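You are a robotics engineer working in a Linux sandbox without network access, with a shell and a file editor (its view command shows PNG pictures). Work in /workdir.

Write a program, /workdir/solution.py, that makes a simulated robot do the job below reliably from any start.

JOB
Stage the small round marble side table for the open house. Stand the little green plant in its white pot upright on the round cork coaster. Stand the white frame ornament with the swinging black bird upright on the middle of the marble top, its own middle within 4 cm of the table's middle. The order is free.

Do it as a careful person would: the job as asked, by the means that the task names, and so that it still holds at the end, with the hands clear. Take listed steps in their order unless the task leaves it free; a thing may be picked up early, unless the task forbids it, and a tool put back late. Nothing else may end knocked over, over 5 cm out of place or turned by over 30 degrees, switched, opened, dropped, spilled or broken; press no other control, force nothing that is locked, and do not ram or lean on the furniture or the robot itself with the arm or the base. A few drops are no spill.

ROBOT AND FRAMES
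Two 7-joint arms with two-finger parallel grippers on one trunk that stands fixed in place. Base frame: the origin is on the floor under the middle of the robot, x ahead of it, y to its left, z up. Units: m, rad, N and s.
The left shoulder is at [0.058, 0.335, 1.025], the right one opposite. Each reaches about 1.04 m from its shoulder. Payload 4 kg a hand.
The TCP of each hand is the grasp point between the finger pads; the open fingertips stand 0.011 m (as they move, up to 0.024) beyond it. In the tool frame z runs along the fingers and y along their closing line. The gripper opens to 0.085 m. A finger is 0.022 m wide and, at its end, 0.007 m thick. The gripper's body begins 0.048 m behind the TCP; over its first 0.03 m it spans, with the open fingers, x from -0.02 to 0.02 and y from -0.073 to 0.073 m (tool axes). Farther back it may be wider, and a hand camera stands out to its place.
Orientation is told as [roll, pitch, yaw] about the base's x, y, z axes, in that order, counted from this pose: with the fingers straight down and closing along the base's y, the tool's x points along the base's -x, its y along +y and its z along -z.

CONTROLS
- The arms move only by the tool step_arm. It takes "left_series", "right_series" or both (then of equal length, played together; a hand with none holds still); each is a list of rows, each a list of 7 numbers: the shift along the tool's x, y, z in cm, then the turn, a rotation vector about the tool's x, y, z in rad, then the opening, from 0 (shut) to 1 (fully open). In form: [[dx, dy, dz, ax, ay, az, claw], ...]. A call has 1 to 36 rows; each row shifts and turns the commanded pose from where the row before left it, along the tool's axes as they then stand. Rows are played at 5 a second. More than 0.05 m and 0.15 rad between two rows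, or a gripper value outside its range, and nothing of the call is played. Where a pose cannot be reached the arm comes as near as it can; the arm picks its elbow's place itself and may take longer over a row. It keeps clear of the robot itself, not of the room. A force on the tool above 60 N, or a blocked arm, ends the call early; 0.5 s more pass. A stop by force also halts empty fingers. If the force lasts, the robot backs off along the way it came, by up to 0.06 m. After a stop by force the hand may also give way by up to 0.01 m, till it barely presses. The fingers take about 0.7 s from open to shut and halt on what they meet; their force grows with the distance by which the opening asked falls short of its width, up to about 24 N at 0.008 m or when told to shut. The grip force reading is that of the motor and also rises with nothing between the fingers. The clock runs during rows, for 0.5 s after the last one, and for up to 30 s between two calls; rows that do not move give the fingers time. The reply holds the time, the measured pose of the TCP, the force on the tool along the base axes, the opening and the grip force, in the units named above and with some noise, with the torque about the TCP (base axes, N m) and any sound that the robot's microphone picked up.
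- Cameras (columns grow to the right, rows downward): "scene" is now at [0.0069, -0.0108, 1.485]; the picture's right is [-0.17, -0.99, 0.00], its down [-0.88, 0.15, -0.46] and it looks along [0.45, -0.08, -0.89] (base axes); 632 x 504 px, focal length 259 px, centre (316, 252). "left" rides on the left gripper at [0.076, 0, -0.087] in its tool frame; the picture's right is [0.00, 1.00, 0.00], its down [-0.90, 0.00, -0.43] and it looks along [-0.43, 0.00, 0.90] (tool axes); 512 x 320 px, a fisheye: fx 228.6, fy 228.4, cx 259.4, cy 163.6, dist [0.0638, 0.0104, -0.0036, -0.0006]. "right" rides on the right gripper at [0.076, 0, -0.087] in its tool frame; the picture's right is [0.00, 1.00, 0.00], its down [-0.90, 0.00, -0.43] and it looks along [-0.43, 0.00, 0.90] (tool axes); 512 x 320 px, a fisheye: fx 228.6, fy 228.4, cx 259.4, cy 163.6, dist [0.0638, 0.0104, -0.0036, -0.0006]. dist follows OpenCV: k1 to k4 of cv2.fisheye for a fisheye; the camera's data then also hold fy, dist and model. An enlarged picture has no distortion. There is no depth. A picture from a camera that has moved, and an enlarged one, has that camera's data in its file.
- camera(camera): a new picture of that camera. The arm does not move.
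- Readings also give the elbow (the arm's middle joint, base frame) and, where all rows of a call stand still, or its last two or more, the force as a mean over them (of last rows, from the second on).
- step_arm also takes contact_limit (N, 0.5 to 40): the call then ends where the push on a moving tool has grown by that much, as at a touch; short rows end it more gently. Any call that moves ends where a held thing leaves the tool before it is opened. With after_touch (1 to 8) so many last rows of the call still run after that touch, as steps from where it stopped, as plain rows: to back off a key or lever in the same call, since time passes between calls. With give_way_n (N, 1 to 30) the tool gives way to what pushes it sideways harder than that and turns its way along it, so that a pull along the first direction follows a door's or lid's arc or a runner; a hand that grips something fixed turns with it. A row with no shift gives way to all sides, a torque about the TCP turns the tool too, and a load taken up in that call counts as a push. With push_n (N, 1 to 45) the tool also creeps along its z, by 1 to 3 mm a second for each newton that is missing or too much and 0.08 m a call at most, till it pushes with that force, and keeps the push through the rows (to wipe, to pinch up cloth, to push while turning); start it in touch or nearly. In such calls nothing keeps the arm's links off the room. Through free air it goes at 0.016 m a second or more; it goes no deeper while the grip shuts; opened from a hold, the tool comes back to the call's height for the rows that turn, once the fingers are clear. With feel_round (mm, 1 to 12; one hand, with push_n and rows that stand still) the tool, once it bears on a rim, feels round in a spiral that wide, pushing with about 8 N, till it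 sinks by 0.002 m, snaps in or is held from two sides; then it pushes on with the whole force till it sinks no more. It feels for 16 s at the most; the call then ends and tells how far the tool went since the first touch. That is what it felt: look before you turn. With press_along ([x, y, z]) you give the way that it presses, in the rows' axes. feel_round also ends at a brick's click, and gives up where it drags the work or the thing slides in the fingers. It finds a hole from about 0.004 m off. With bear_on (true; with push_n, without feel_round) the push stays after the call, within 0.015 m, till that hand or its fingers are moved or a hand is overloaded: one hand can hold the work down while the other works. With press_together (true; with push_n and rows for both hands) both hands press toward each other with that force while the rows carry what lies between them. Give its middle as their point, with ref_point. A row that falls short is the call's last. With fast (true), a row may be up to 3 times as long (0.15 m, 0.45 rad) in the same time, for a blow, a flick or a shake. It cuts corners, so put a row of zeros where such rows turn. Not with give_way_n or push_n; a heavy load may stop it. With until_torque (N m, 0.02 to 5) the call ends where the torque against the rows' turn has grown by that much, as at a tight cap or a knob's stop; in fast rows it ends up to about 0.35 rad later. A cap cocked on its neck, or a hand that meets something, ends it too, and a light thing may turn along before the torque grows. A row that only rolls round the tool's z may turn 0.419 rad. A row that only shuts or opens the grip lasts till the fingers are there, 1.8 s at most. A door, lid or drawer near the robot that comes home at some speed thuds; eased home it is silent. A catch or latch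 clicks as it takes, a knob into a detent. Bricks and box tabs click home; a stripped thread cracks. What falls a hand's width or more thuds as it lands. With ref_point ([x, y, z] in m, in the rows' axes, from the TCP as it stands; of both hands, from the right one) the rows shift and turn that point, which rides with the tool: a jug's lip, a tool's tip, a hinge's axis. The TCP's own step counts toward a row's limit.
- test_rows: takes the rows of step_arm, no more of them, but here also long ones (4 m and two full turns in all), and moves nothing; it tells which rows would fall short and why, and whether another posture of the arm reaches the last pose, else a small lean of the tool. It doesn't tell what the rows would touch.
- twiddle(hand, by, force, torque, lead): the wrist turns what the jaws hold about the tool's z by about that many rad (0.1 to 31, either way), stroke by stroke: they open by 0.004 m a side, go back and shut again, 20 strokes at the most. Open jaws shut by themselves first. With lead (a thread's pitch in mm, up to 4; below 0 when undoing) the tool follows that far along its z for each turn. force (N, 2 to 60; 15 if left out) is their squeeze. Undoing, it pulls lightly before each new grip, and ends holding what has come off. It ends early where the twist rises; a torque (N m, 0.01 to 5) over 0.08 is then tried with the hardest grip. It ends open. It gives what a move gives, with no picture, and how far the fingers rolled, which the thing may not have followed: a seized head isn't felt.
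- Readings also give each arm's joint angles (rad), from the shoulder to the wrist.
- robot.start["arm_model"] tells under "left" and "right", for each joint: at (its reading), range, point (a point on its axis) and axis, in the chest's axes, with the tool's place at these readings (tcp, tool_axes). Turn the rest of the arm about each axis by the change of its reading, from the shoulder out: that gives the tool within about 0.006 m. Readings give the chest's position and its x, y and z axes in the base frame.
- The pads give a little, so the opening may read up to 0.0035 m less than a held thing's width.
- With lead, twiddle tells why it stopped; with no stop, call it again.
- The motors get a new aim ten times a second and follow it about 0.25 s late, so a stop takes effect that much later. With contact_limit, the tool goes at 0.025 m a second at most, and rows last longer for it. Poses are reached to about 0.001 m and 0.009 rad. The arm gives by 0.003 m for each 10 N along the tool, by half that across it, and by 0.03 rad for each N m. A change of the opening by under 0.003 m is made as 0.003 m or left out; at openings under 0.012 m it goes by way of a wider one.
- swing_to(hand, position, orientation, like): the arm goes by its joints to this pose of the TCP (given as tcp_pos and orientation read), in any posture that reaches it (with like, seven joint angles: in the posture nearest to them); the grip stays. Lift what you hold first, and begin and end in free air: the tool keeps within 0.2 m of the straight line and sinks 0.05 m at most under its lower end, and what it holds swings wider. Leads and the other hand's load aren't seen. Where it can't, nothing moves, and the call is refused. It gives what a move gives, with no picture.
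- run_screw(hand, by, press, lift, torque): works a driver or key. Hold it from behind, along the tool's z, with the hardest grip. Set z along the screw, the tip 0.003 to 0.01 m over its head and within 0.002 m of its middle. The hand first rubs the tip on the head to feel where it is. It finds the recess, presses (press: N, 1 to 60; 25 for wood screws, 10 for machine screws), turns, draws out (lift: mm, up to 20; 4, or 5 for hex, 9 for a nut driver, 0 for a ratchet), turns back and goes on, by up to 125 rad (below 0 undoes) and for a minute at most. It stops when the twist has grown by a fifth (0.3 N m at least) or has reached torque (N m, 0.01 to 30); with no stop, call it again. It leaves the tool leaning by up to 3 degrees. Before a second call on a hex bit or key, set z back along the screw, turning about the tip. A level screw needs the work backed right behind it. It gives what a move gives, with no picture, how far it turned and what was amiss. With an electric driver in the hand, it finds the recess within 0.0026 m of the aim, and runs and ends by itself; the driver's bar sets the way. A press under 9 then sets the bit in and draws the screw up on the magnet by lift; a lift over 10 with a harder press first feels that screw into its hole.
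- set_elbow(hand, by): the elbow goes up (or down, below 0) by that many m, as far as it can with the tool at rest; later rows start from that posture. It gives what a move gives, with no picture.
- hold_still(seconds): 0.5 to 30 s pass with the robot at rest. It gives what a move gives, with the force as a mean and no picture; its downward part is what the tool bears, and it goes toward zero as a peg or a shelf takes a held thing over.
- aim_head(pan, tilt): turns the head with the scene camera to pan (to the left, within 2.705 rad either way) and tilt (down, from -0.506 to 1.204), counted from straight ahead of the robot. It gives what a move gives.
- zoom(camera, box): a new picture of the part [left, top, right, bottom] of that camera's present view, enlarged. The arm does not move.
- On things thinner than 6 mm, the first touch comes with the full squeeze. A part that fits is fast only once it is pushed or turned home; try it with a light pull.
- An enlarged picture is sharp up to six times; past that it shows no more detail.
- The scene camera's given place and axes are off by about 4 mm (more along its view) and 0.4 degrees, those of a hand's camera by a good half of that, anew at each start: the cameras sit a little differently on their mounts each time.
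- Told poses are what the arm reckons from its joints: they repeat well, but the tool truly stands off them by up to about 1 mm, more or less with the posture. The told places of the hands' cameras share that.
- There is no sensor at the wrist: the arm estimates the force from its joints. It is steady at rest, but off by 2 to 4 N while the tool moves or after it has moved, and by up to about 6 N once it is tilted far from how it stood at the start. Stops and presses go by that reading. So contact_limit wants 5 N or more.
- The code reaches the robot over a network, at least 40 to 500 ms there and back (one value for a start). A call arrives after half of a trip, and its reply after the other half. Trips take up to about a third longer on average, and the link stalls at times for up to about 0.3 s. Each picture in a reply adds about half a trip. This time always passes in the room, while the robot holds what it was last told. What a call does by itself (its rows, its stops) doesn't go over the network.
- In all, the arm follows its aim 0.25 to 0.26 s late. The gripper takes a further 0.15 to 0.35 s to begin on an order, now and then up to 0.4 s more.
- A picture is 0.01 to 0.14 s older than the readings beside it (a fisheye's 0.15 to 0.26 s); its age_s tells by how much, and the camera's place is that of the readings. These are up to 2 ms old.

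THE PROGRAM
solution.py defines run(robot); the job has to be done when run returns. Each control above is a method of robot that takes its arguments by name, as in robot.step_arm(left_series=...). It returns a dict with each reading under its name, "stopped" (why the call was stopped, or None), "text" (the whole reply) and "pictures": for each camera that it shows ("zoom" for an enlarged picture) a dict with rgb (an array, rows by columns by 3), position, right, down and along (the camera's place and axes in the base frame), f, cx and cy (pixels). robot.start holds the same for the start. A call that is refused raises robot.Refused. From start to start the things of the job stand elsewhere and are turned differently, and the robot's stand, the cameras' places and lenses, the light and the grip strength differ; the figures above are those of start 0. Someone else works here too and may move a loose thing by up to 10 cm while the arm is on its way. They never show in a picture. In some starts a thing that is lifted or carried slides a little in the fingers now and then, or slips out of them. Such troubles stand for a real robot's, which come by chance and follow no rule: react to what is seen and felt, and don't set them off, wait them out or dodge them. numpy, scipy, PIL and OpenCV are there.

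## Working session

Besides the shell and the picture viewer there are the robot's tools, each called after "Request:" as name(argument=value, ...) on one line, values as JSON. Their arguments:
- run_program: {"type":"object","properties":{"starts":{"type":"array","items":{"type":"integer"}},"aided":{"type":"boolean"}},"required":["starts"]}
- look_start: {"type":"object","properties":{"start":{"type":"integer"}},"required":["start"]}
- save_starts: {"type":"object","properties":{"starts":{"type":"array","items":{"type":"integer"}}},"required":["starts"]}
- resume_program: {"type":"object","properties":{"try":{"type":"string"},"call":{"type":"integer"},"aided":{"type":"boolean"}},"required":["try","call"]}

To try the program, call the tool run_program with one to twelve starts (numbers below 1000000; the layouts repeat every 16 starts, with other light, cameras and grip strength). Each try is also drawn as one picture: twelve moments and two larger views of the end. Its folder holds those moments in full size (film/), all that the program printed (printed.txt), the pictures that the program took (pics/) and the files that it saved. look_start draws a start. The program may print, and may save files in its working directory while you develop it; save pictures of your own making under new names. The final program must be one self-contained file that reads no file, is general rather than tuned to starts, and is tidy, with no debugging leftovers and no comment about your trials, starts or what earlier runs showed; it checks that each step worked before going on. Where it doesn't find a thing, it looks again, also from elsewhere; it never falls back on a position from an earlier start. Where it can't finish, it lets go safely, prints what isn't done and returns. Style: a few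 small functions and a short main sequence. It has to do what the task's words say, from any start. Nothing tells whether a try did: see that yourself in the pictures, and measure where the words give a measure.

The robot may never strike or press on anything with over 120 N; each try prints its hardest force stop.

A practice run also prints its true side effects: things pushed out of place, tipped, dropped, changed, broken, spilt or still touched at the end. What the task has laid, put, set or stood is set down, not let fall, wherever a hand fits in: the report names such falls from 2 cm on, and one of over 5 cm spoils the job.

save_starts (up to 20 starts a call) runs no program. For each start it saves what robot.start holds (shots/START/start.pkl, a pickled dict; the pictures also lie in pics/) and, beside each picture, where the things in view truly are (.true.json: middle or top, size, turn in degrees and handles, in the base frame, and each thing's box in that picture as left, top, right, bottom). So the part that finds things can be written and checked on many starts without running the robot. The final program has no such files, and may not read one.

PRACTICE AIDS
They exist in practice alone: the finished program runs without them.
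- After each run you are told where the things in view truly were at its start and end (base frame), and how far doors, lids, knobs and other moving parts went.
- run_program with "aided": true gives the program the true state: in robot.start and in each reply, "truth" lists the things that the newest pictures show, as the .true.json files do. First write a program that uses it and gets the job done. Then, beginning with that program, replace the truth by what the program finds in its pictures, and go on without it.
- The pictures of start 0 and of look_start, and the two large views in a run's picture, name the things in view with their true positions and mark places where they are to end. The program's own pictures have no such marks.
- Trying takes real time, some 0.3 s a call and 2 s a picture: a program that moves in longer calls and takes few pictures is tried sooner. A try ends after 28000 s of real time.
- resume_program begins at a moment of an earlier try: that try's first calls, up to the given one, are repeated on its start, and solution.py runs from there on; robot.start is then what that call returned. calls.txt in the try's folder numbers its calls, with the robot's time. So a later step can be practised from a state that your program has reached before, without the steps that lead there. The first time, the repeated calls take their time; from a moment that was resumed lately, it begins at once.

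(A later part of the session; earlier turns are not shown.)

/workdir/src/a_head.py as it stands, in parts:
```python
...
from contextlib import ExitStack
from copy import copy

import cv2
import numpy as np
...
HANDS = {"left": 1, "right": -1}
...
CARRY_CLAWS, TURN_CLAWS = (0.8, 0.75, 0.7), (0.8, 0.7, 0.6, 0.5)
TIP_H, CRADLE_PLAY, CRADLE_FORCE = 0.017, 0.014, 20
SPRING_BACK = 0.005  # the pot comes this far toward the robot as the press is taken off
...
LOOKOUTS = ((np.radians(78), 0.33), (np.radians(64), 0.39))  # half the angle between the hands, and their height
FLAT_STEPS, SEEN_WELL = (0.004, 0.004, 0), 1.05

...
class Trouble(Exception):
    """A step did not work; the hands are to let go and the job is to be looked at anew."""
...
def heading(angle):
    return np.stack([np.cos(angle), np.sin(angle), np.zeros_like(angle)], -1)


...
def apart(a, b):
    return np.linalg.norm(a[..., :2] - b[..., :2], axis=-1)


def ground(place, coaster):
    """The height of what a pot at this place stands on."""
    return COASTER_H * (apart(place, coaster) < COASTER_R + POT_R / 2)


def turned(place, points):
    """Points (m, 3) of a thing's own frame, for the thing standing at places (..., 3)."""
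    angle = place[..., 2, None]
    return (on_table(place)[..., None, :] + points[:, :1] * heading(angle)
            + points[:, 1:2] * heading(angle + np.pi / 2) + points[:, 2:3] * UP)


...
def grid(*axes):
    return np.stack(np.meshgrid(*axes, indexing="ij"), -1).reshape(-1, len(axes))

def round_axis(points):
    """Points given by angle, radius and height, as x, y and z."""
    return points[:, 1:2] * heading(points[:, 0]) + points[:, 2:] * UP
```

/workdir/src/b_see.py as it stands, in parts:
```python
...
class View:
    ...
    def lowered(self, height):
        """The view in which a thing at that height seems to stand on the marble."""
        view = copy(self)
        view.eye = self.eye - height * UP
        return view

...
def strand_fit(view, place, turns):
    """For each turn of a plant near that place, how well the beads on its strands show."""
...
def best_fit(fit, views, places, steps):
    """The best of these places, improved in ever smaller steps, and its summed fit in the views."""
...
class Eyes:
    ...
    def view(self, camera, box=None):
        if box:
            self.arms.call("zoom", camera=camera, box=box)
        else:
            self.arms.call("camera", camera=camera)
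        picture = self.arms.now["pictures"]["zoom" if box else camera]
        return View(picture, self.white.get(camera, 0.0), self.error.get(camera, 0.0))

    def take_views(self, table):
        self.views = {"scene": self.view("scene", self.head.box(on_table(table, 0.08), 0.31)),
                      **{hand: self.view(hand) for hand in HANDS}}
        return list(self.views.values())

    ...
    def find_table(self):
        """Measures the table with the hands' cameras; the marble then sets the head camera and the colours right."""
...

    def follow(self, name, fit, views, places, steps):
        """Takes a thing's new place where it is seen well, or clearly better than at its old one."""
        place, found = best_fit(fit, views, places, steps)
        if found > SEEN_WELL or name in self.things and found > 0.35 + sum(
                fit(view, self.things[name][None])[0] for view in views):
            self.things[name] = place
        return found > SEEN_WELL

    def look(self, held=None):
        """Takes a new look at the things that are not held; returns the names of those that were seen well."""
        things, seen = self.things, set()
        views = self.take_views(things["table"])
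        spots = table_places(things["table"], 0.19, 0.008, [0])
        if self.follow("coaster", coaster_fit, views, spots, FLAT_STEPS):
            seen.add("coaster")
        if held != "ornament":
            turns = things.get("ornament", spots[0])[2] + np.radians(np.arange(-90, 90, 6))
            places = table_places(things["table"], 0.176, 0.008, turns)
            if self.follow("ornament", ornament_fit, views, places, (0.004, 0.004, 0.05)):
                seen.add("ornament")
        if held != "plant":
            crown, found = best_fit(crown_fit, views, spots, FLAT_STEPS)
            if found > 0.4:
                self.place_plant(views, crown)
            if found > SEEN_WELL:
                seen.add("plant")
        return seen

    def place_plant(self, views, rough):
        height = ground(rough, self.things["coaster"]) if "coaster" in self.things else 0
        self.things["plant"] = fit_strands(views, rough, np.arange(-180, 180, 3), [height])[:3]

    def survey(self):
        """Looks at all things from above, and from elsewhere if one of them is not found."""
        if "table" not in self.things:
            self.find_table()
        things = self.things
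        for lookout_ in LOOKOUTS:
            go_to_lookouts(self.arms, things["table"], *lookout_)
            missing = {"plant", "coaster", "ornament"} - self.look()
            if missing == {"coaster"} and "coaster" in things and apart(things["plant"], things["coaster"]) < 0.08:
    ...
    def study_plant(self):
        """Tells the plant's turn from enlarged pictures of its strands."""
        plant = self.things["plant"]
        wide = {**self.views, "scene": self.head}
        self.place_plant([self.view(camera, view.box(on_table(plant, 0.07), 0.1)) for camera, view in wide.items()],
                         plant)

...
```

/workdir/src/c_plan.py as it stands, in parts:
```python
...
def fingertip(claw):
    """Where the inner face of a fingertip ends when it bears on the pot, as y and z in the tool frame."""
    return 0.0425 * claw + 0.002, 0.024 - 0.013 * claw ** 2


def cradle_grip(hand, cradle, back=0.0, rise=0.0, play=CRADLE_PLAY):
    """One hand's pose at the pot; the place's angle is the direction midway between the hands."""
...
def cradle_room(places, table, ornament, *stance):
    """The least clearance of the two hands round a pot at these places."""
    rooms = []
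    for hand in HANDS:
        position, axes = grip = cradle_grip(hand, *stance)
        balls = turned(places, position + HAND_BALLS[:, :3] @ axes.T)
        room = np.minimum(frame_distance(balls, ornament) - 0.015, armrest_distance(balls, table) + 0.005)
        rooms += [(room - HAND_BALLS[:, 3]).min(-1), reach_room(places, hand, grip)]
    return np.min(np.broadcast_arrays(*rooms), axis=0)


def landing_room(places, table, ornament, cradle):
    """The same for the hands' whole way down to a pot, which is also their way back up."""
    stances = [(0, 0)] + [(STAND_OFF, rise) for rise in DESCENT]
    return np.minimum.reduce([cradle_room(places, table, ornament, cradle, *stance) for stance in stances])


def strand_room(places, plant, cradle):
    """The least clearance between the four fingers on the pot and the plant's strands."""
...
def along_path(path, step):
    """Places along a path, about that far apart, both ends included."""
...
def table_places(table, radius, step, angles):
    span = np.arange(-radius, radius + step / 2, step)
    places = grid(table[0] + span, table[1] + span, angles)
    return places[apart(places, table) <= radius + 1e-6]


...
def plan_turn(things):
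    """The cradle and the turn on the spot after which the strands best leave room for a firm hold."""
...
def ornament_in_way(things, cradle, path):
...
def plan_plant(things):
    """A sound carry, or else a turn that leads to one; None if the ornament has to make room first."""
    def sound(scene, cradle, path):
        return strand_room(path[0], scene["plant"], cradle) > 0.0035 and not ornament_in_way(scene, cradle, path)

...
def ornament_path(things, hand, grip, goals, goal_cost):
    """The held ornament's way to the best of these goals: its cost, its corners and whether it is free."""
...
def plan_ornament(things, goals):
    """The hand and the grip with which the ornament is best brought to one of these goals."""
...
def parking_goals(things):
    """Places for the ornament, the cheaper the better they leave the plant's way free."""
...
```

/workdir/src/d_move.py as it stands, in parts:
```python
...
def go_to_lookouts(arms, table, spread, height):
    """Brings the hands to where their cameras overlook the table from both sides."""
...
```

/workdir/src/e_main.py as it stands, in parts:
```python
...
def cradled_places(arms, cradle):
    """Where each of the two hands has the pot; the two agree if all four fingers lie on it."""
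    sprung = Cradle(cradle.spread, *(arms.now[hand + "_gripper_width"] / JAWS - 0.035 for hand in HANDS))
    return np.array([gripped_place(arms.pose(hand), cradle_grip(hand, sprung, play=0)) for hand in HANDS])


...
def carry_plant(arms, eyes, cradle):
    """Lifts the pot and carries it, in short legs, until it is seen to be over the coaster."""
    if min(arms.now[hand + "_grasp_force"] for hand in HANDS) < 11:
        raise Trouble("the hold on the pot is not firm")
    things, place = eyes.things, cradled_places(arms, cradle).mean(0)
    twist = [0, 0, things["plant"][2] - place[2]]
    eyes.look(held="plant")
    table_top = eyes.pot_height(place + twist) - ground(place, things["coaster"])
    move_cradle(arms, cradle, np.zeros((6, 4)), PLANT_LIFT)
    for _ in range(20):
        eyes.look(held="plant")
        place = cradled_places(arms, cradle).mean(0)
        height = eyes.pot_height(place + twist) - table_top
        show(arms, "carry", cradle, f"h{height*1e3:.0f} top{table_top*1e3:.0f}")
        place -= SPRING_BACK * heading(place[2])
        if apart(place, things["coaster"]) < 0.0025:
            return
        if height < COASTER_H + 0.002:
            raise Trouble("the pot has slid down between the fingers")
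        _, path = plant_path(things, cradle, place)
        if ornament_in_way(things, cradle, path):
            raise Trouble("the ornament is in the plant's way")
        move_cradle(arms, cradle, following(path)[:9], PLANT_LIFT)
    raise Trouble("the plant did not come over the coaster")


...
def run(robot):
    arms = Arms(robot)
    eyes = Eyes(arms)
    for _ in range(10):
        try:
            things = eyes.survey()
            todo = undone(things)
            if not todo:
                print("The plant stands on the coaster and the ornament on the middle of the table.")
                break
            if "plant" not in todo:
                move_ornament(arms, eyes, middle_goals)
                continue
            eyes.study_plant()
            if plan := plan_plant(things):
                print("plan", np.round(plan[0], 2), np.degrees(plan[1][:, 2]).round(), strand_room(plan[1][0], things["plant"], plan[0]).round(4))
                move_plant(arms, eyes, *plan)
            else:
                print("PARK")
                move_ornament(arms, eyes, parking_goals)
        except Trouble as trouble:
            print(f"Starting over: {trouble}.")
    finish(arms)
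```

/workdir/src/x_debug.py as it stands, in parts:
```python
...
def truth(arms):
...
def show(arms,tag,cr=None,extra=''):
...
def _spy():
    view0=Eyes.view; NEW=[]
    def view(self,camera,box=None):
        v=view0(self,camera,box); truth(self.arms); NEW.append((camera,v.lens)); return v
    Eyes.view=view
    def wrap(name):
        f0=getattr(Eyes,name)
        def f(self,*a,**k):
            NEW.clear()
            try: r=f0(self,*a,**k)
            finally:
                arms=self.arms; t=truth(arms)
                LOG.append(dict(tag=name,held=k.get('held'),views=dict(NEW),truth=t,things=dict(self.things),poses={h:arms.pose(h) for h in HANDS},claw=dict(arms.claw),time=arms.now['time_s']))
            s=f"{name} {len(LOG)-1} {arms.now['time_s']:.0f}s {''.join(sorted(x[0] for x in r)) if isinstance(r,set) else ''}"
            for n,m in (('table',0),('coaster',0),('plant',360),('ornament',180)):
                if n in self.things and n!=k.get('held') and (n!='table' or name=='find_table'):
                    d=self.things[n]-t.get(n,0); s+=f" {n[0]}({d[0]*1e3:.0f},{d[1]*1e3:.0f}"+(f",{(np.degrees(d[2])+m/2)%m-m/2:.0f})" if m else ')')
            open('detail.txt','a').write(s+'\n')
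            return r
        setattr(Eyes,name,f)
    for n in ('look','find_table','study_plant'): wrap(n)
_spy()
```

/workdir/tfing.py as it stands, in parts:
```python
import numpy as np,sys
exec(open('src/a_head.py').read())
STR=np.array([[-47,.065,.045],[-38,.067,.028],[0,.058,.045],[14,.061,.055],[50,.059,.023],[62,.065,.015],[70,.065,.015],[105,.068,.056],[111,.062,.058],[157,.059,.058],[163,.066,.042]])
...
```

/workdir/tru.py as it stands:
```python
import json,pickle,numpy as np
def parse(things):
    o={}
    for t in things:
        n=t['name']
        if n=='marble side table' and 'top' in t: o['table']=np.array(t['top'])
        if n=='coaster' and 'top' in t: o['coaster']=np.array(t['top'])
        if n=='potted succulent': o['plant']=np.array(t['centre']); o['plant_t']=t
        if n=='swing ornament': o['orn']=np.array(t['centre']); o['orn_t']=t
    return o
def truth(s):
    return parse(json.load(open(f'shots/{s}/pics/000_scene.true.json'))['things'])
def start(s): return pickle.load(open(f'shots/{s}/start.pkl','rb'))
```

View /workdir/runs/030_start3/press.png

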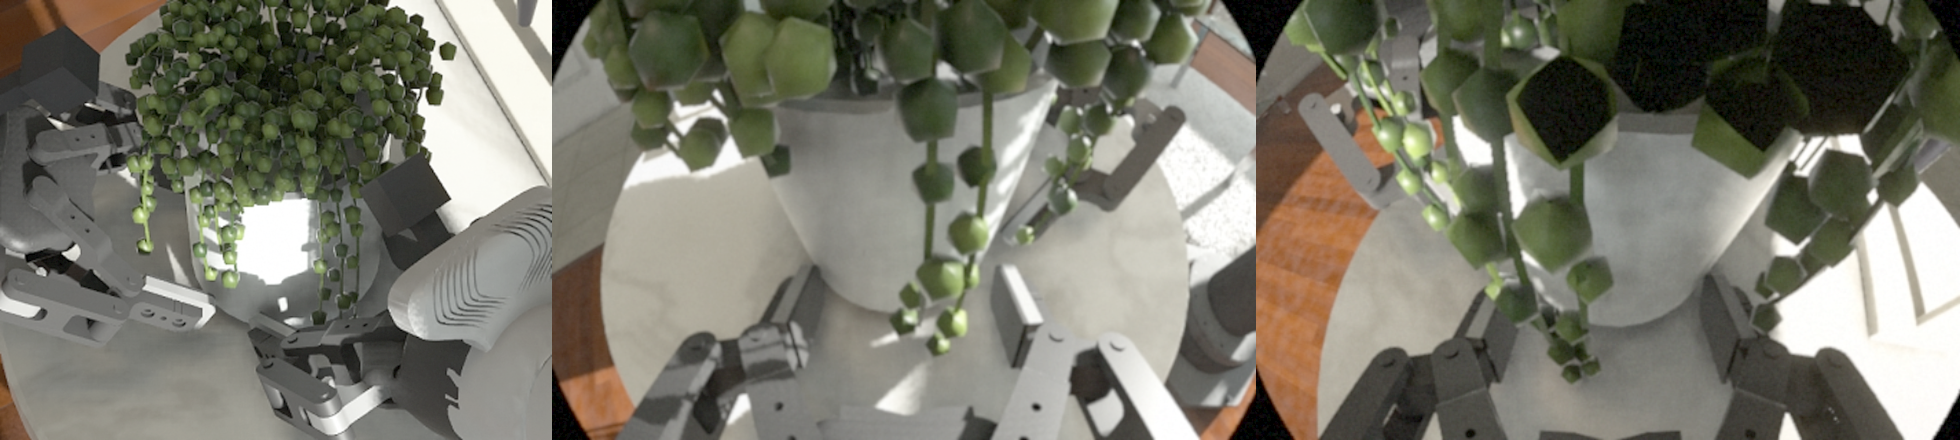

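```bash
cd /workdir; python - <<'EOF'
s=open('src/c_plan.py').read()
s=s.replace('''    for hand in HANDS:
        position, axes = cradle_grip(hand, cradle, play=0)
        half, length''','''    for hand, play in product(HANDS, (-0.004, CRADLE_PLAY)):
        position, axes = cradle_grip(hand, cradle, play=play)
        half, length''')
s=s.replace("> 0.0035 and not","> STRAND_ROOM and not")
open('src/c_plan.py','w').write(s)
s=open('src/a_head.py').read()
s=s.replace("from copy import copy\n","from copy import copy\nfrom itertools import product\n")
s=s.replace("TIP_H, CRADLE_PLAY, CRADLE_FORCE = 0.017, 0.014, 20","TIP_H, CRADLE_PLAY, CRADLE_FORCE, STRAND_ROOM = 0.017, 0.01, 20, 0.005")
open('src/a_head.py','w').write(s)

s=open('src/b_see.py').read()
a=s.index('    def follow')
s=s[:a]+'''    def follow(self, name, fit, views, places, steps):
        """Takes a thing's new place if it is seen well, or is gone from its old one; tells if it was seen well."""
        place, found = best_fit(fit, views, places, steps)
        gone = name in self.things and sum(fit(view, self.things[name][None])[0] for view in views) < 0.1
        if found > SEEN_WELL or gone and found > SEEN_WELL / 2:
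            self.things[name] = place
        return found > SEEN_WELL

    def look(self, held=None):
        """Takes a new look at the things that are not held; returns the names of those that were not seen well."""
        things = self.things
        views = self.take_views(things["table"])

        def places(name, turns):
            return table_places(things["table"], 0.184, 0.008, things.get(name, np.zeros(3))[2] + np.radians(turns))

        seen = {"coaster": self.follow("coaster", coaster_fit, views, places("coaster", [0]), FLAT_STEPS)}
        if held != "ornament":
            seen["ornament"] = self.follow("ornament", ornament_fit, views, places("ornament", range(-90, 90, 6)),
                                           (0.004, 0.004, 0.05))
        if held != "plant":
            seen["plant"] = self.follow("plant", crown_fit, self.plant_views(), places("plant", [0]), FLAT_STEPS)
        return {name for name, well in seen.items() if not well}

    def plant_views(self):
        known = {"plant", "coaster"} <= self.things.keys()
        height = ground(self.things["plant"], self.things["coaster"]) if known else 0
        return [view.lowered(height) for view in self.views.values()]

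    def survey(self):
        """Looks at all things from above, and from elsewhere if one of them is not found."""
        things = self.things
        if "table" not in things:
            self.find_table()
        for lookout in LOOKOUTS:
            go_to_lookouts(self.arms, things["table"], *lookout)
            missing = self.look()
            if missing == {"coaster"} and "coaster" in things and apart(things["plant"], things["coaster"]) < 0.08:
                missing = None
            if not missing:
                turns = np.radians(np.arange(-180, 180, 3))
                fits = sum(strand_fit(view, things["plant"], turns) for view in self.plant_views())
                things["plant"] = things["plant"] + [0, 0, turns[fits.argmax()]]
                return things
        raise Trouble(f"the {' and the '.join(sorted(missing))} cannot be seen standing on the table")

    def pot_height(self, plant):
        """How high the newest pictures show the held pot, which is known to be near that place."""
        turns = np.radians(np.arange(-9, 10, 3))
        return max(np.arange(-0.003, 0.027, 0.002), key=lambda height: sum(
            strand_fit(view.lowered(height), plant, turns) for view in self.views.values()).max())

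'''
open('src/b_see.py','w').write(s)

s=open('src/e_main.py').read()
s=s.replace('''    things, place = eyes.things, cradled_places(arms, cradle).mean(0)
    twist = [0, 0, things["plant"][2] - place[2]]
    eyes.look(held="plant")
    table_top = eyes.pot_height(place + twist) - ground(place, things["coaster"])
''','''    things, place = eyes.things, cradled_places(arms, cradle).mean(0)
    twist = [0, 0, things["plant"][2] - place[2]]
''')
s=s.replace(''' - table_top
        show(arms, "carry", cradle, f"h{height*1e3:.0f} top{table_top*1e3:.0f}")''','''
        things["plant"] = place + twist
        show(arms, "carry", cradle, f"h{height*1e3:.0f}")''')
s=s.replace("            eyes.study_plant()\n","")
open('src/e_main.py','w').write(s)
s=open('src/x_debug.py').read()
s=s.replace("('look','find_table','study_plant')","('look','find_table')").replace("''.join(sorted(x[0] for x in r))","'-'+''.join(sorted(x[0] for x in r))")
open('src/x_debug.py','w').write(s)
s=open('src/a_head.py').read()
s=s.replace("(0.004, 0.004, 0), 1.05","(0.004, 0.004, 0), 1.0")
open('src/a_head.py','w').write(s)
EOF
cat > tp.py <<'EOF'
import sys,time
exec(''.join(open('src/'+f).read() for f in ('a_head.py','c_plan.py')))
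import tru
def scene(s):
    t=tru.truth(s); a=np.radians(t['plant_t']['yaw'])
    return dict(table=t['table']*[1,1,0],coaster=t['coaster']*[1,1,0],plant=np.array([*t['plant'][:2],a])+.002*heading(a)-.0043*heading(a+np.pi/2),ornament=np.array([*t['orn'][:2],np.radians(t['orn_t']['yaw'])]))
def story(T):
    out=''
    for k in range(4):
        p=plan_plant(T)
        if p is None:
            out+=' PARK'
            try:
                g=parking_goals(T); hand,grip=plan_ornament(T,g); T={**T,'ornament':ornament_path(T,hand,grip,*g)[1][-1]}
            except Trouble as e: return out+' NOWAY'
            continue
        cr,path=p; turn=apart(path[0],path[-1])==0
        rm=min(landing_room(path[[0,-1]],T['table'],T['ornament'],cr).min(),cradle_room(along_path(path,.01),T['table'],T['ornament'],cr).min())
        out+=f" {'turn' if turn else 'carry'}[{np.degrees(cr.spread):.0f} {cr.left:.2f} {cr.right:.2f} a{np.degrees(path[0,2]):.0f}>{np.degrees(path[-1,2]):.0f} s{1e3*strand_room(path[0],T['plant'],cr):.1f} r{rm*1e3:.0f}]"
        if not turn: return out
        T={**T,'plant':T['plant']+path[1]-path[0]}
    return out+' LOOP'
if __name__=='__main__':
    for s in range(16):
        t0=time.time(); print(s,story(scene(s)),'%.1fs'%(time.time()-t0))
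EOF
python tp.py
```

```text
0  carry[72 0.80 0.80 a6>12 s10.1 r18] 1.1s
1  carry[78 0.80 0.75 a4>4 s10.1 r43] 1.1s
2  carry[78 0.80 0.80 a-4>-1 s9.0 r38] 1.0s
3  carry[66 0.80 0.80 a-12>-12 s4.0 r14] 3.2s
4  carry[66 0.80 0.80 a-14>-14 s5.3 r17] 1.1s
5  carry[72 0.80 0.70 a-4>-4 s5.2 r24] 1.0s
6  carry[72 0.70 0.75 a14>-19 s7.3 r10] 1.1s
7  turn[66 0.50 0.80 a-16>14 s9.1 r29] carry[78 0.75 0.80 a-24>-21 s10.8 r27] 5.4s
8  carry[72 0.80 0.80 a4>-11 s7.9 r15] 1.2s
9  carry[78 0.80 0.70 a0>-9 s10.5 r25] 1.2s
10  carry[78 0.75 0.80 a0>0 s8.8 r20] 1.1s
11  carry[66 0.80 0.80 a10>1 s6.3 r21] 1.2s
12  carry[72 0.80 0.80 a6>-12 s10.1 r5] 1.1s
13  carry[78 0.70 0.80 a-8>-8 s7.5 r23] 1.1s
14  carry[78 0.80 0.75 a0>-9 s9.9 r-0] 1.2s
15  turn[66 0.80 0.50 a-26>-41 s6.7 r18] carry[78 0.80 0.70 a-10>-10 s9.0 r17] 5.4s
```

```bash
cd /workdir; cat > tp2.py <<'EOF'
exec(open('tp.py').read().split("if __name__")[0])
ends=round_axis(BEADS[BEADS[:, 2] < 0.065] - [0, 0, 0.003])+TOP*UP
def room(az,claw):
    cr=Cradle(np.pi/2,claw,claw); position,axes=cradle_grip('left',cr,play=0); half,length=fingertip(claw)
    finger = grid([-0.007, 0.007], [0.004 + half, -0.004 - half], length - np.arange(0.004, 0.045, 0.005))
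    P=turned(grid([0],[0],np.radians(az-90)),position+finger@axes.T)[...,None,:]
    return np.hypot(apart(P, ends), np.maximum(ends[:, 2] - P[..., 2], 0)).min((-1, -2)) - 0.008
az=np.arange(-180,180,6.)
print('     ',' '.join('%2d'%(abs(a)//10) if a%30==0 else '  ' for a in az))
for c in (.85,.8,.75,.7,.6,.5,.3): print('%.2f '%c,' '.join('%2d'%min(max(r*1e3,0),99) if r>.001 else ' .' for r in room(az,c)))
T=scene(3); print(np.degrees(T['plant'][2]))
for sp in (84,78,72,66,60):
    st=grid(T['plant'][:1],T['plant'][1:2],np.radians(np.arange(-48,41,4))); print(sp,(1e3*landing_room(st,T['table'],T['ornament'],Cradle(np.radians(sp),.75,.75))).round().astype(int))
cr,path=plan_turn(T); print(cr,np.degrees(path[:,2]),strand_room(path[0],T['plant'],cr),ornament_in_way(T,cr,path))
print(story({**T,'plant':T['plant']+path[1]-path[0]}))
EOF
python tp2.py
```

```text
      18             15             12              9              6              3              0              3              6              9             12             15            
0.85  15  8  2  .  .  1  6 11 16 20 21 17 13  8  4  .  .  .  .  3 10  8  6  4  5  7  8  3  .  .  .  .  .  .  .  .  .  4  5  7 10  7  4  6  5  .  .  .  .  .  .  .  .  4  5  8 12 16 20 21
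0.80  13  6  .  .  .  4  9 14 18 23 23 19 15 11  6  2  .  .  .  1  8 10  7  5  5  6  6  2  .  .  .  .  .  .  .  .  .  3  6  9 13  9  6  6  3  .  .  .  .  .  2  .  .  2  7 10 15 18 22 20
0.75  11  4  .  .  .  6 11 16 21 25 26 22 18 13  9  4  1  .  .  .  6 12  9  6  5  6  5  1  .  .  .  .  .  .  .  .  .  1  7 11 15 11  7  6  1  .  .  .  .  1  4  .  .  .  6 12 17 20 23 18
0.70   9  2  .  .  3  8 14 19 23 27 28 24 20 15 11  6  2  .  .  .  3 10 11  8  6  6  4  1  .  .  .  .  .  .  .  .  .  .  5 12 17 13  9  4  .  .  .  .  .  3  6  1  .  .  4 11 18 22 22 15
0.60   5  .  .  2  7 13 18 23 28 32 33 29 24 20 15 10  5  2  .  .  .  6 13 11  8  6  2  .  .  .  2  3  .  .  .  .  .  .  1  7 14 11  5  .  .  .  .  .  2  7 11  5  .  .  1  7 14 21 18 11
0.50   1  .  .  6 11 17 23 28 32 37 38 33 28 24 19 14  9  5  1  .  .  1  8 14  8  4  1  .  .  1  6  8  2  .  .  .  .  .  .  3 10  7  1  .  .  .  .  1  6 11 10  8  4  .  .  3 10 17 14  7
0.30   .  2  8 14 20 26 31 36 41 46 46 41 36 32 27 22 16 11  6  3  .  .  .  7  3  .  .  .  3  9 14 11  8  6  1  .  .  .  .  .  1  .  .  .  .  .  3  9 15 11  9 10 12  6  .  .  2  9  7  1
155.0
84 [-244 -229 -213 -196 -179 -160 -141 -121 -101  -80  -58  -36  -20  -39
  -58  -79  -99 -120 -141 -163 -184 -206 -229]
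78 [-222 -205 -188 -170 -151 -132 -112  -91  -70  -48  -26   -5    6  -12
  -30  -49  -69  -90 -111 -132 -153 -174 -196]
72 [-197 -180 -161 -142 -123 -102  -81  -60  -38  -16    4   25   29   13
   -4  -22  -41  -60  -81 -101 -122 -143 -165]
66 [-171 -152 -133 -113  -93  -71  -50  -28   -6   14   34   54   49   35
   20    4  -14  -32  -51  -71  -92 -113 -134]
60 [-143 -124 -103  -83  -61  -39  -17    3   23   43   63   75   66   54
   41   27   11   -6  -24  -43  -62  -82 -103]
Cradle(spread=np.float64(1.1519173063162575), left=np.float64(0.8), right=np.float64(0.8)) [-12.   3.] 0.004026140604656822 False
 carry[66 0.80 0.75 a-2>-2 s5.3 r36]
```

```bash
cd /workdir; ls; cat build.sh; wc -l src/*; cat src/a_head.py
```

```text
M.npy
R.pkl
__pycache__
a.txt
arm_v.py
b.txt
beads.py
build.sh
carve.npz
carve.py
carve2.py
carve3.py
closeviews.pkl
ds.py
dset.py
dv.py
kin.py
lib.py
m.png
mk_ds.py
mont.py
ov.py
pics
plan_only.py
runs
shots
sol_011.py
solution.py
src
src_old
st1.py
st2.py
start0
sv.py
t1.py
t10.py
t2.py
t3.py
t4.py
t5.py
t5s.py
t6.py
t7.py
t8.py
t9.py
tab.py
tfing.py
tlim.py
tp.py
tp2.py
tplan.py
tplan4.py
tru.py
tsee.py
tspread.py
tspread2.py
tspread3.py
unwrap.py
cd /workdir/src; cat a_head.py c_plan.py d_move.py b_see.py e_main.py x_debug.py > ../solution.py; python -m py_compile ../solution.py && echo built
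  123 src/a_head.py
   30 src/b_aided.py
  202 src/b_see.py
  246 src/c_plan.py
  106 src/d_move.py
  114 src/e_aided.py
   20 src/e_arm.py
   25 src/e_arm2.py
   67 src/e_exp.py
   67 src/e_exp2.py
   68 src/e_exp3.py
  224 src/e_main.py
   44 src/e_probe.py
   51 src/e_probe2.py
   46 src/e_t.py
   54 src/x_debug.py
 1487 total
"""Stage the marble side table: the plant onto the coaster, the ornament onto the middle.

The pot is wider than the jaws, so both hands cradle it between their half-open fingers.
The ornament is taken by its top bar.  Both are carried just above the marble.
A place on the table is an array (x, y, angle) in the base frame.
"""
from collections import namedtuple
from contextlib import ExitStack
from copy import copy
from itertools import product

import cv2
import numpy as np
from scipy.ndimage import map_coordinates
from scipy.spatial.transform import Rotation

# The things, in m.
TOP, TABLE_R, TABLE_THICK = 0.53, 0.21, 0.02
COASTER_R, COASTER_H = 0.05, 0.006
POT_R, CROWN = 0.0445, (0.065, 0.123, 0.137)  # the crown's outline as a cylinder: radius, bottom and top
BEADS = np.array([  # on the stiff strands that hang over the pot: angle in degrees, radius and height in mm
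    [-48, 64, 49], [-47, 64, 69], [-43, 68, 87], [-39, 67, 31], [-38, 68, 57], [-37, 65, 78], [0, 61, 71],
    [1, 56, 49], [1, 58, 90], [14, 59, 75], [15, 61, 60], [15, 58, 89], [53, 62, 73], [54, 57, 28], [56, 58, 46],
    [59, 62, 64], [60, 65, 85], [63, 67, 18], [63, 65, 46], [66, 63, 70], [68, 65, 24], [70, 61, 89],
    [105, 64, 78], [107, 69, 59], [111, 63, 62], [111, 65, 79], [157, 65, 82], [158, 59, 60], [164, 68, 46],
    [165, 63, 83], [168, 66, 68]]) * [np.pi / 180, 0.001, 0.001]
BAR_H, POST = 0.251, 0.076
BASE = np.array([0.085, 0.032])
MIDDLE_LIMIT = 0.04
# The armchair's armrest next to the table, as a sloping rod counted from the marble's middle.
ARMREST, ARMREST_R = np.array([[-0.14, -0.366, -0.024], [0.3, -0.18, 0.115]]), 0.062

# The robot.
HANDS = {"left": 1, "right": -1}
UP = np.array([0.0, 0.0, 1.0])
FINGERS_DOWN = np.diag([-1.0, 1.0, -1.0])
JAWS, WRIST, REACH_NEAR, REACH_FAR = 0.085, 0.31, 0.255, 0.723
SIDE_POSTURE = [-0.5, 1.2, -0.6, 1.8, 0.8, -0.8, 1.6]
TOP_POSTURE = [-0.2, 0.8, -0.7, 1.4, 0.55, 1.1, -0.7]
HAND_BALLS = np.array(  # x, y, z in the tool frame, radius
    [[0, y * s, z, r] for s in (1, -1) for y, z, r in
     [(0.037, 0.005, 0.015), (0.046, -0.03, 0.02), (0.049, -0.062, 0.02)]]
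    + [[0, 0, -z, 0.046] for z in (0.11, 0.16, 0.21, 0.26, WRIST)]
    + [[0.076, 0, -0.095, 0.03], [0.055, 0, -0.17, 0.045]])

# The holds.
SPREADS, PITCH = np.radians([84, 78, 72, 66]), np.radians(30)
CRADLE_ANGLES = np.radians(np.arange(-48, 41, 2))
CARRY_CLAWS, TURN_CLAWS = (0.8, 0.75, 0.7), (0.8, 0.7, 0.6, 0.5)
TIP_H, CRADLE_PLAY, CRADLE_FORCE, STRAND_ROOM = 0.017, 0.01, 20, 0.005
SPRING_BACK = 0.005  # the pot comes this far toward the robot as the press is taken off
STAND_OFF, DESCENT = 0.045, (0.26, 0.19, 0.13, 0.06, 0.0)
HOVER, TRAVEL_Z = (0.1, 0.045, 0.0), 0.95
PLANT_LIFT, ORNAMENT_LIFT = 0.018, 0.013

# The looks.
HEAD_SEARCH = ((0.0, 1.0), (0.0, 0.8), (0.6, 0.9), (-0.6, 0.9))
LOOKOUTS = ((np.radians(78), 0.33), (np.radians(64), 0.39))  # half the angle between the hands, and their height
FLAT_STEPS, SEEN_WELL = (0.004, 0.004, 0), 1.0

Cradle = namedtuple("Cradle", "spread left right")  # half the angle between the hands, and their claws


class Trouble(Exception):
    """A step did not work; the hands are to let go and the job is to be looked at anew."""


# ---------------------------------------------------------------- geometry

def unit(v):
    return v / np.linalg.norm(v, axis=-1, keepdims=True)


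def heading(angle):
    return np.stack([np.cos(angle), np.sin(angle), np.zeros_like(angle)], -1)


def on_table(place, height=0.0):
    return np.asarray(place)[..., :3] * [1, 1, 0] + (TOP + height) * UP


def apart(a, b):
    return np.linalg.norm(a[..., :2] - b[..., :2], axis=-1)


def ground(place, coaster):
    """The height of what a pot at this place stands on."""
    return COASTER_H * (apart(place, coaster) < COASTER_R + POT_R / 2)


def turned(place, points):
    """Points (m, 3) of a thing's own frame, for the thing standing at places (..., 3)."""
    angle = place[..., 2, None]
    return (on_table(place)[..., None, :] + points[:, :1] * heading(angle)
            + points[:, 1:2] * heading(angle + np.pi / 2) + points[:, 2:3] * UP)


def tool_axes(z, x):
    z = unit(z)
    x = unit(x - z * (x @ z))
    return np.column_stack([x, np.cross(z, x), z])


def pose_at(place, grip):
    """The tool's pose for a grip that is given in the frame of the thing at that place."""
    position, axes = grip
    return turned(place, position[None])[0], Rotation.from_rotvec(place[2] * UP).as_matrix() @ axes


def gripped_place(pose, grip):
    """The place of a thing that the tool, at this pose, has in that grip."""
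    turn = pose[1] @ grip[1].T
    return np.array([*(pose[0] - turn @ grip[0])[:2], np.arctan2(turn[1, 0], turn[0, 0])])


def grid(*axes):
    return np.stack(np.meshgrid(*axes, indexing="ij"), -1).reshape(-1, len(axes))

def round_axis(points):
    """Points given by angle, radius and height, as x, y and z."""
    return points[:, 1:2] * heading(points[:, 0]) + points[:, 2:] * UP
```

```bash
cd /workdir; cat src/c_plan.py; cat src/d_move.py
```

```text
# ---------------------------------------------------------------- planning

def shoulder(hand):
    return np.array([0.058, 0.335 * HANDS[hand], 1.025])


def fingertip(claw):
    """Where the inner face of a fingertip ends when it bears on the pot, as y and z in the tool frame."""
    return 0.0425 * claw + 0.002, 0.024 - 0.013 * claw ** 2


def cradle_grip(hand, cradle, back=0.0, rise=0.0, play=CRADLE_PLAY):
    """One hand's pose at the pot; the place's angle is the direction midway between the hands."""
    way, pitch = heading(-HANDS[hand] * cradle.spread), PITCH + rise
    axes = tool_axes(way * np.cos(pitch) - UP * np.sin(pitch), UP)
    half, length = fingertip(getattr(cradle, hand))
    depth = np.sqrt(max(POT_R ** 2 - half ** 2, 0)) + 0.0055
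    return [0, play * HANDS[hand], TIP_H + rise] - depth * way - (length + back) * axes[:, 2], axes


def bar_grip(hand, ornament, lean):
    """The pose on the top bar, leaning away from the shoulder, with the camera on the far side."""
    dx, dy, _ = on_table(ornament) - shoulder(hand)
    away = heading(np.arctan2(dy, dx) - ornament[2])
    z = away * np.sin(lean) - UP * np.cos(lean)
    return BAR_H * UP, tool_axes(z, np.array([np.copysign(1.0, away[0]), 0, 0]))


def frame_distance(points, ornament):
    """Distance of points from the upright sheet that the ornament's frame spans."""
    d = points - on_table(ornament)
    along = np.abs((d * heading(ornament[..., 2])).sum(-1))
    across = (d * heading(ornament[..., 2] + np.pi / 2)).sum(-1)
    return np.sqrt(np.maximum(along - POST, 0) ** 2 + across ** 2 + np.maximum(d[..., 2] - BAR_H, 0) ** 2)


def armrest_distance(points, table):
    d, axis = points - on_table(table) - ARMREST[0], unit(ARMREST[1] - ARMREST[0])
    off = np.linalg.norm(np.cross(d, axis), axis=-1) - ARMREST_R
    return np.hypot(np.maximum(off, 0), np.minimum(d @ axis, 0))


def reach_room(places, hand, grip):
    """How far the wrist is from both ends of the arm's reach and from the robot's own trunk."""
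    wrist = turned(places, (grip[0] - WRIST * grip[1][:, 2])[None])[..., 0, :]
    reach = np.linalg.norm(wrist - shoulder(hand), axis=-1)
    return np.minimum.reduce([REACH_FAR - reach, reach - REACH_NEAR, wrist[..., 0] - 0.19])


def cradle_room(places, table, ornament, *stance):
    """The least clearance of the two hands round a pot at these places."""
    rooms = []
    for hand in HANDS:
        position, axes = grip = cradle_grip(hand, *stance)
        balls = turned(places, position + HAND_BALLS[:, :3] @ axes.T)
        room = np.minimum(frame_distance(balls, ornament) - 0.015, armrest_distance(balls, table) + 0.005)
        rooms += [(room - HAND_BALLS[:, 3]).min(-1), reach_room(places, hand, grip)]
    return np.min(np.broadcast_arrays(*rooms), axis=0)


def landing_room(places, table, ornament, cradle):
    """The same for the hands' whole way down to a pot, which is also their way back up."""
    stances = [(0, 0)] + [(STAND_OFF, rise) for rise in DESCENT]
    return np.minimum.reduce([cradle_room(places, table, ornament, cradle, *stance) for stance in stances])


def strand_room(places, plant, cradle):
    """The least clearance between the four fingers on the pot and the plant's strands."""
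    ends = turned(plant, round_axis(BEADS[BEADS[:, 2] < 0.065] - [0, 0, 0.003]))
    points = []
    for hand, play in product(HANDS, (-0.004, CRADLE_PLAY)):
        position, axes = cradle_grip(hand, cradle, play=play)
        half, length = fingertip(getattr(cradle, hand))
        finger = grid([-0.007, 0.007], [0.004 + half, -0.004 - half], length - np.arange(0.004, 0.045, 0.005))
        points.append(position + finger @ axes.T)
    points = turned(places, np.concatenate(points))[..., None, :]
    return np.hypot(apart(points, ends), np.maximum(ends[:, 2] - points[..., 2], 0)).min((-1, -2)) - 0.008


def plant_gap(plant, ornament):
    """Clearance between the ornament and the plant or its coaster."""
    return frame_distance(on_table(plant), ornament) - BASE[1] - COASTER_R


def base_room(places, table):
    """How far the corners of the ornament's base lie inside the table's rim."""
    corners = turned(places, grid([-1, 1], [-1, 1], [0]) * [*BASE, 0])
    return TABLE_R - apart(corners, table).max(-1)


def strain(room):
    return 30 * np.maximum(1 - room / 0.03, 0) ** 2


def best_path(start, vias, goals, goal_cost, room_of):
    """The cheapest two-leg path to a goal, as its cost and its three corners; tight places cost more."""
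    def legs(ends):
        span = vias[:, None] - ends
        places = ends + np.linspace(0, 1, 9)[:, None, None, None] * span
        return np.linalg.norm(span * [1, 1, 0.1], axis=-1) * (1 + strain(room_of(places)).mean(0))

    few = np.argsort(goal_cost)[:12]
    vias = np.concatenate([vias, (start + goals[few]) / 2])
    cost = legs(start[None]) + legs(goals[few]) + goal_cost[few]
    via, goal = np.unravel_index(cost.argmin(), cost.shape)
    return cost.min(), np.array([start, vias[via], goals[few[goal]]])


def along_path(path, step):
    """Places along a path, about that far apart, both ends included."""
    places = [path[:1]]
    for a, b in zip(path, path[1:]):
        n = int(np.ceil(np.linalg.norm((b - a) * [1, 1, 0.1]) / step))
        places.append(np.linspace(a, b, n + 1)[1:])
    return np.concatenate(places)


def table_places(table, radius, step, angles):
    span = np.arange(-radius, radius + step / 2, step)
    places = grid(table[0] + span, table[1] + span, angles)
    return places[apart(places, table) <= radius + 1e-6]


def plant_path(things, cradle, start):
    """The cradled pot's way onto the coaster: its cost and its corners."""
    table, coaster, ornament = things["table"], things["coaster"], things["ornament"]
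    slack = min(plant_gap(start, ornament) - 0.02, plant_gap(coaster, ornament) - 0.02, 0)

    def room(places):
        return np.minimum(cradle_room(places, table, ornament, cradle), plant_gap(places, ornament) - slack)

    goals = grid(coaster[:1], coaster[1:2], start[2] + np.radians(np.arange(-48, 49, 3)))
    goal_cost = 0.1 * strain(landing_room(goals, table, ornament, cradle)) + 0.3 * np.abs(goals[:, 2] - start[2])
    return best_path(start, table_places(table, 0.15, 0.03, CRADLE_ANGLES[8:-8:6]), goals, goal_cost, room)


def best_cradle(things, plant, spread, claws, turn=0.0):
    """The cost, cradle and place of the best hold on the plant from which the hands can also turn it so far."""
    starts = grid(plant[:1], plant[1:2], CRADLE_ANGLES)
    room = landing_room(np.array([starts, starts + [0, 0, turn]]), things["table"], things["ornament"],
                        Cradle(spread, 0.75, 0.75)).min(0)
    cradles = [Cradle(spread, *pair) for pair in grid(claws, claws)]
    costs = 0.1 * strain(room) + 2 * abs(spread - SPREADS[1]) + [
        0.3 * strain(3 * strand_room(starts, plant, cradle)) + 3.2 - 2 * (cradle.left + cradle.right)
        for cradle in cradles]
    cradle, start = np.unravel_index(costs.argmin(), costs.shape)
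    return costs.min(), cradles[cradle], starts[start]


def cheapest(plans):
    return min(plans, key=lambda plan: plan[0])


def plan_carry(things):
    """The cradle and the path that best bring the plant onto the coaster."""
    plans = []
    for spread in SPREADS:
        cost, cradle, start = best_cradle(things, things["plant"], spread, CARRY_CLAWS)
        more, path = plant_path(things, cradle, start)
        plans.append((cost + more, cradle, path))
    return cheapest(plans)[1:]


def plan_turn(things):
    """The cradle and the turn on the spot after which the strands best leave room for a firm hold."""
    plant, plans = things["plant"], []
    for turn in np.radians([-45, -30, -15, 15, 30, 45]):
        after = min(best_cradle(things, plant + [0, 0, turn], spread, CARRY_CLAWS[:1])[0] for spread in SPREADS)
        cost, cradle, start = cheapest(best_cradle(things, plant, spread, TURN_CLAWS, turn) for spread in SPREADS)
        plans.append((cost + 2 * after, cradle, np.array([start, start + [0, 0, turn]])))
    return cheapest(plans)[1:]


def without_ornament(things):
    return {**things, "ornament": things["table"] + [9, 0, 0]}


def ornament_in_way(things, cradle, path):
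    table, ornament = things["table"], things["ornament"]
    free = without_ornament(things)["ornament"]
    for room, places in ((cradle_room, along_path(path, 0.01)), (landing_room, path[[0, -1]])):
        rooms = room(places, table, ornament, cradle)
        if np.any((rooms < 0.002) & (rooms < room(places, table, free, cradle))):
            return True
    return plant_gap(along_path(path, 0.01), ornament).min() < min(plant_gap(path[0], ornament) - 0.002, -0.002)


def plan_plant(things):
    """A sound carry, or else a turn that leads to one; None if the ornament has to make room first."""
    def sound(scene, cradle, path):
        return strand_room(path[0], scene["plant"], cradle) > STRAND_ROOM and not ornament_in_way(scene, cradle, path)

    carry = plan_carry(things)
    if sound(things, *carry):
        return carry
    cradle, path = plan_turn(things)
    after = {**things, "plant": things["plant"] + path[1] - path[0]}
    if sound(things, cradle, path) and sound(after, *plan_carry(after)):
        return cradle, path
    return None if ornament_in_way(things, *carry) else carry


def ornament_path(things, hand, grip, goals, goal_cost):
    """The held ornament's way to the best of these goals: its cost, its corners and whether it is free."""
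    table, start = things["table"], things["ornament"]

    def room(places):
        return np.minimum.reduce([plant_gap(things["plant"], places), plant_gap(things["coaster"], places),
                                  reach_room(places, hand, grip), base_room(places, table) + 0.03])

    vias = table_places(table, 0.15, 0.03, start[2] + np.radians(np.arange(-90, 91, 30)))
    goal_cost = goal_cost + 0.1 * strain(room(goals)) + 0.05 * np.abs(goals[:, 2] - start[2])
    cost, path = best_path(start, vias, goals, goal_cost + 0.1 * strain(room(start)), room)
    return cost, path, room(along_path(path, 0.01)).min() > min(room(start), 0) - 0.004


def plan_ornament(things, goals):
    """The hand and the grip with which the ornament is best brought to one of these goals."""
    start = things["ornament"]
    hand = min(HANDS, key=lambda h: apart(shoulder(h), start))
    leans = np.radians([0, 15, 30, 45])
    grips = [bar_grip(hand, start, lean) for lean in leans]
    costs, _, free = zip(*(ornament_path(things, hand, grip, *goals) for grip in grips))
    if not any(free):
        raise Trouble("there is no free way for the ornament")
    return hand, grips[np.argmin(np.where(free, costs + 0.15 * leans, np.inf))]


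def middle_goals(things):
    turns = things["ornament"][2] + np.radians(np.arange(-100, 101, 4))
    goals = table_places(things["table"], 0.03, 0.003, turns)
    off = apart(goals, things["table"])
    return goals, 0.1 * strain(MIDDLE_LIMIT - off) + 5 * off


def parking_goals(things):
    """Places for the ornament, the cheaper the better they leave the plant's way free."""
    table = things["table"]
    goals = table_places(table, 0.18, 0.015, things["ornament"][2] + np.radians(np.arange(-90, 91, 15)))
    goals = goals[base_room(goals, table) > 0.008]
    cradle, path = plan_carry(without_ornament(things))
    way = along_path(path, 0.03)[:, None]
    room = np.minimum(plant_gap(way, goals), cradle_room(way, table, goals[:, None], cradle)).min(0)
    room = np.minimum(room, landing_room(path[[0, -1], None], table, goals[:, None], cradle).min(0))
    return goals, 0.2 * strain(room - 0.01)

# ---------------------------------------------------------------- moving

class Arms:
    """The robot with its newest readings."""

    def __init__(self, robot):
        self.robot, self.now = robot, robot.start
        self.claw = dict.fromkeys(HANDS, 1.0)

    def call(self, control, **arguments):
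        try:
            self.now = {**self.now, **getattr(self.robot, control)(**arguments)}
        except self.robot.Refused as refusal:
            raise Trouble(f"{control} was refused: {refusal}") from None
        return self.now["stopped"]

    def pose(self, hand):
        turn = Rotation.from_euler("xyz", self.now[hand + "_orientation"]).as_matrix()
        return np.array(self.now[hand + "_tcp_pos"]), turn @ FINGERS_DOWN

    def play(self, series, **options):
        """Plays rows of six numbers for each hand; tells why they were stopped, if they were."""
        for i in range(0, len(next(iter(series.values()))), 36):
            rows = {hand + "_series": [[*map(float, row), self.claw[hand]] for row in rows[i:i + 36]]
                    for hand, rows in series.items()}
            stopped = self.call("step_arm", **rows, **options)
            if stopped:
                return stopped
        return None

    def move(self, targets, step=0.03, **options):
        """Moves hands straight toward poses."""
        ends = {hand: (self.pose(hand), target) for hand, target in targets.items()}
        n = 1 + int(max(max(np.linalg.norm(q - p) / step, Rotation.from_matrix(a.T @ b).magnitude() / 0.12)
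                        for (p, a), (q, b) in ends.values()))
        series = {}
        for hand, ((p, a), (q, b)) in ends.items():
            turn = Rotation.from_matrix(a.T @ b).as_rotvec() / n
            series[hand] = [[*100 * (q - p) @ a @ Rotation.from_rotvec(i * turn).as_matrix() / n, *turn]
                            for i in range(n)]
        return self.play(series, **options)

    def is_at(self, hand, pose):
        position, axes = self.pose(hand)
        return np.linalg.norm(position - pose[0]) < 0.006 and Rotation.from_matrix(axes.T @ pose[1]).magnitude() < 0.05

    def go(self, targets, **options):
        """Moves hands straight to poses, and checks that they came there."""
        stopped = self.move(targets, **options)
        for hand, pose in targets.items():
            if not self.is_at(hand, pose):
                raise Trouble(f"the {hand} hand did not reach its place ({stopped or 'out of reach'})")

    def travel(self, hand, pose, like):
        """Takes an empty hand high over the things to a pose, in a posture like the given one."""
        position, axes = self.pose(hand)
        self.move({hand: (position * [1, 1, 0] + TRAVEL_Z * UP, axes)})
        high = pose[0] * [1, 1, 0] + TRAVEL_Z * UP
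        angles = Rotation.from_matrix(pose[1] @ FINGERS_DOWN).as_euler("xyz")
        try:
            self.call("swing_to", hand=hand, position=high.tolist(), orientation=angles.tolist(), like=like)
        except Trouble:
            self.go({hand: (high, pose[1])})

    def set_claws(self, claws):
        self.claw.update(claws)
        self.play({hand: np.zeros((3, 6)) for hand in claws})

    def draw_back(self, hands, distance):
        self.play({hand: np.tile([0, 0, -100 * distance / 6, 0, 0, 0], (6, 1)) for hand in hands})

    def carry(self, hand, steps, **options):
        return self.play({hand: rows_for(steps, self.pose(hand)[1])}, **options)


def rows_for(steps, axes):
    """The rows that move a tool with these axes by steps (dx, dy, dz, turn about the upright)."""
    rows = []
    for *shift, turn in steps:
        rows.append([*100 * np.array(shift) @ axes, *turn * UP @ axes])
        axes = Rotation.from_rotvec(turn * UP).as_matrix() @ axes
    return rows


def rising(height, n):
    return np.tile([0, 0, height / n, 0], (n, 1))


def following(path):
    """The level steps along a path."""
    return np.insert(np.diff(along_path(path, 0.005), axis=0), 2, 0, axis=1)


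def go_to_lookouts(arms, table, spread, height):
    """Brings the hands to where their cameras overlook the table from both sides."""
    poses = {}
    for hand, side in HANDS.items():
        way = heading(-side * spread)
        axes = tool_axes(way * np.cos(0.5) - UP * np.sin(0.5), UP)
        poses[hand] = on_table(table, height) - 0.25 * way, axes
        if Rotation.from_matrix(arms.pose(hand)[1].T @ axes).magnitude() > 0.9:
            arms.travel(hand, poses[hand], SIDE_POSTURE)
    arms.move(poses)
```

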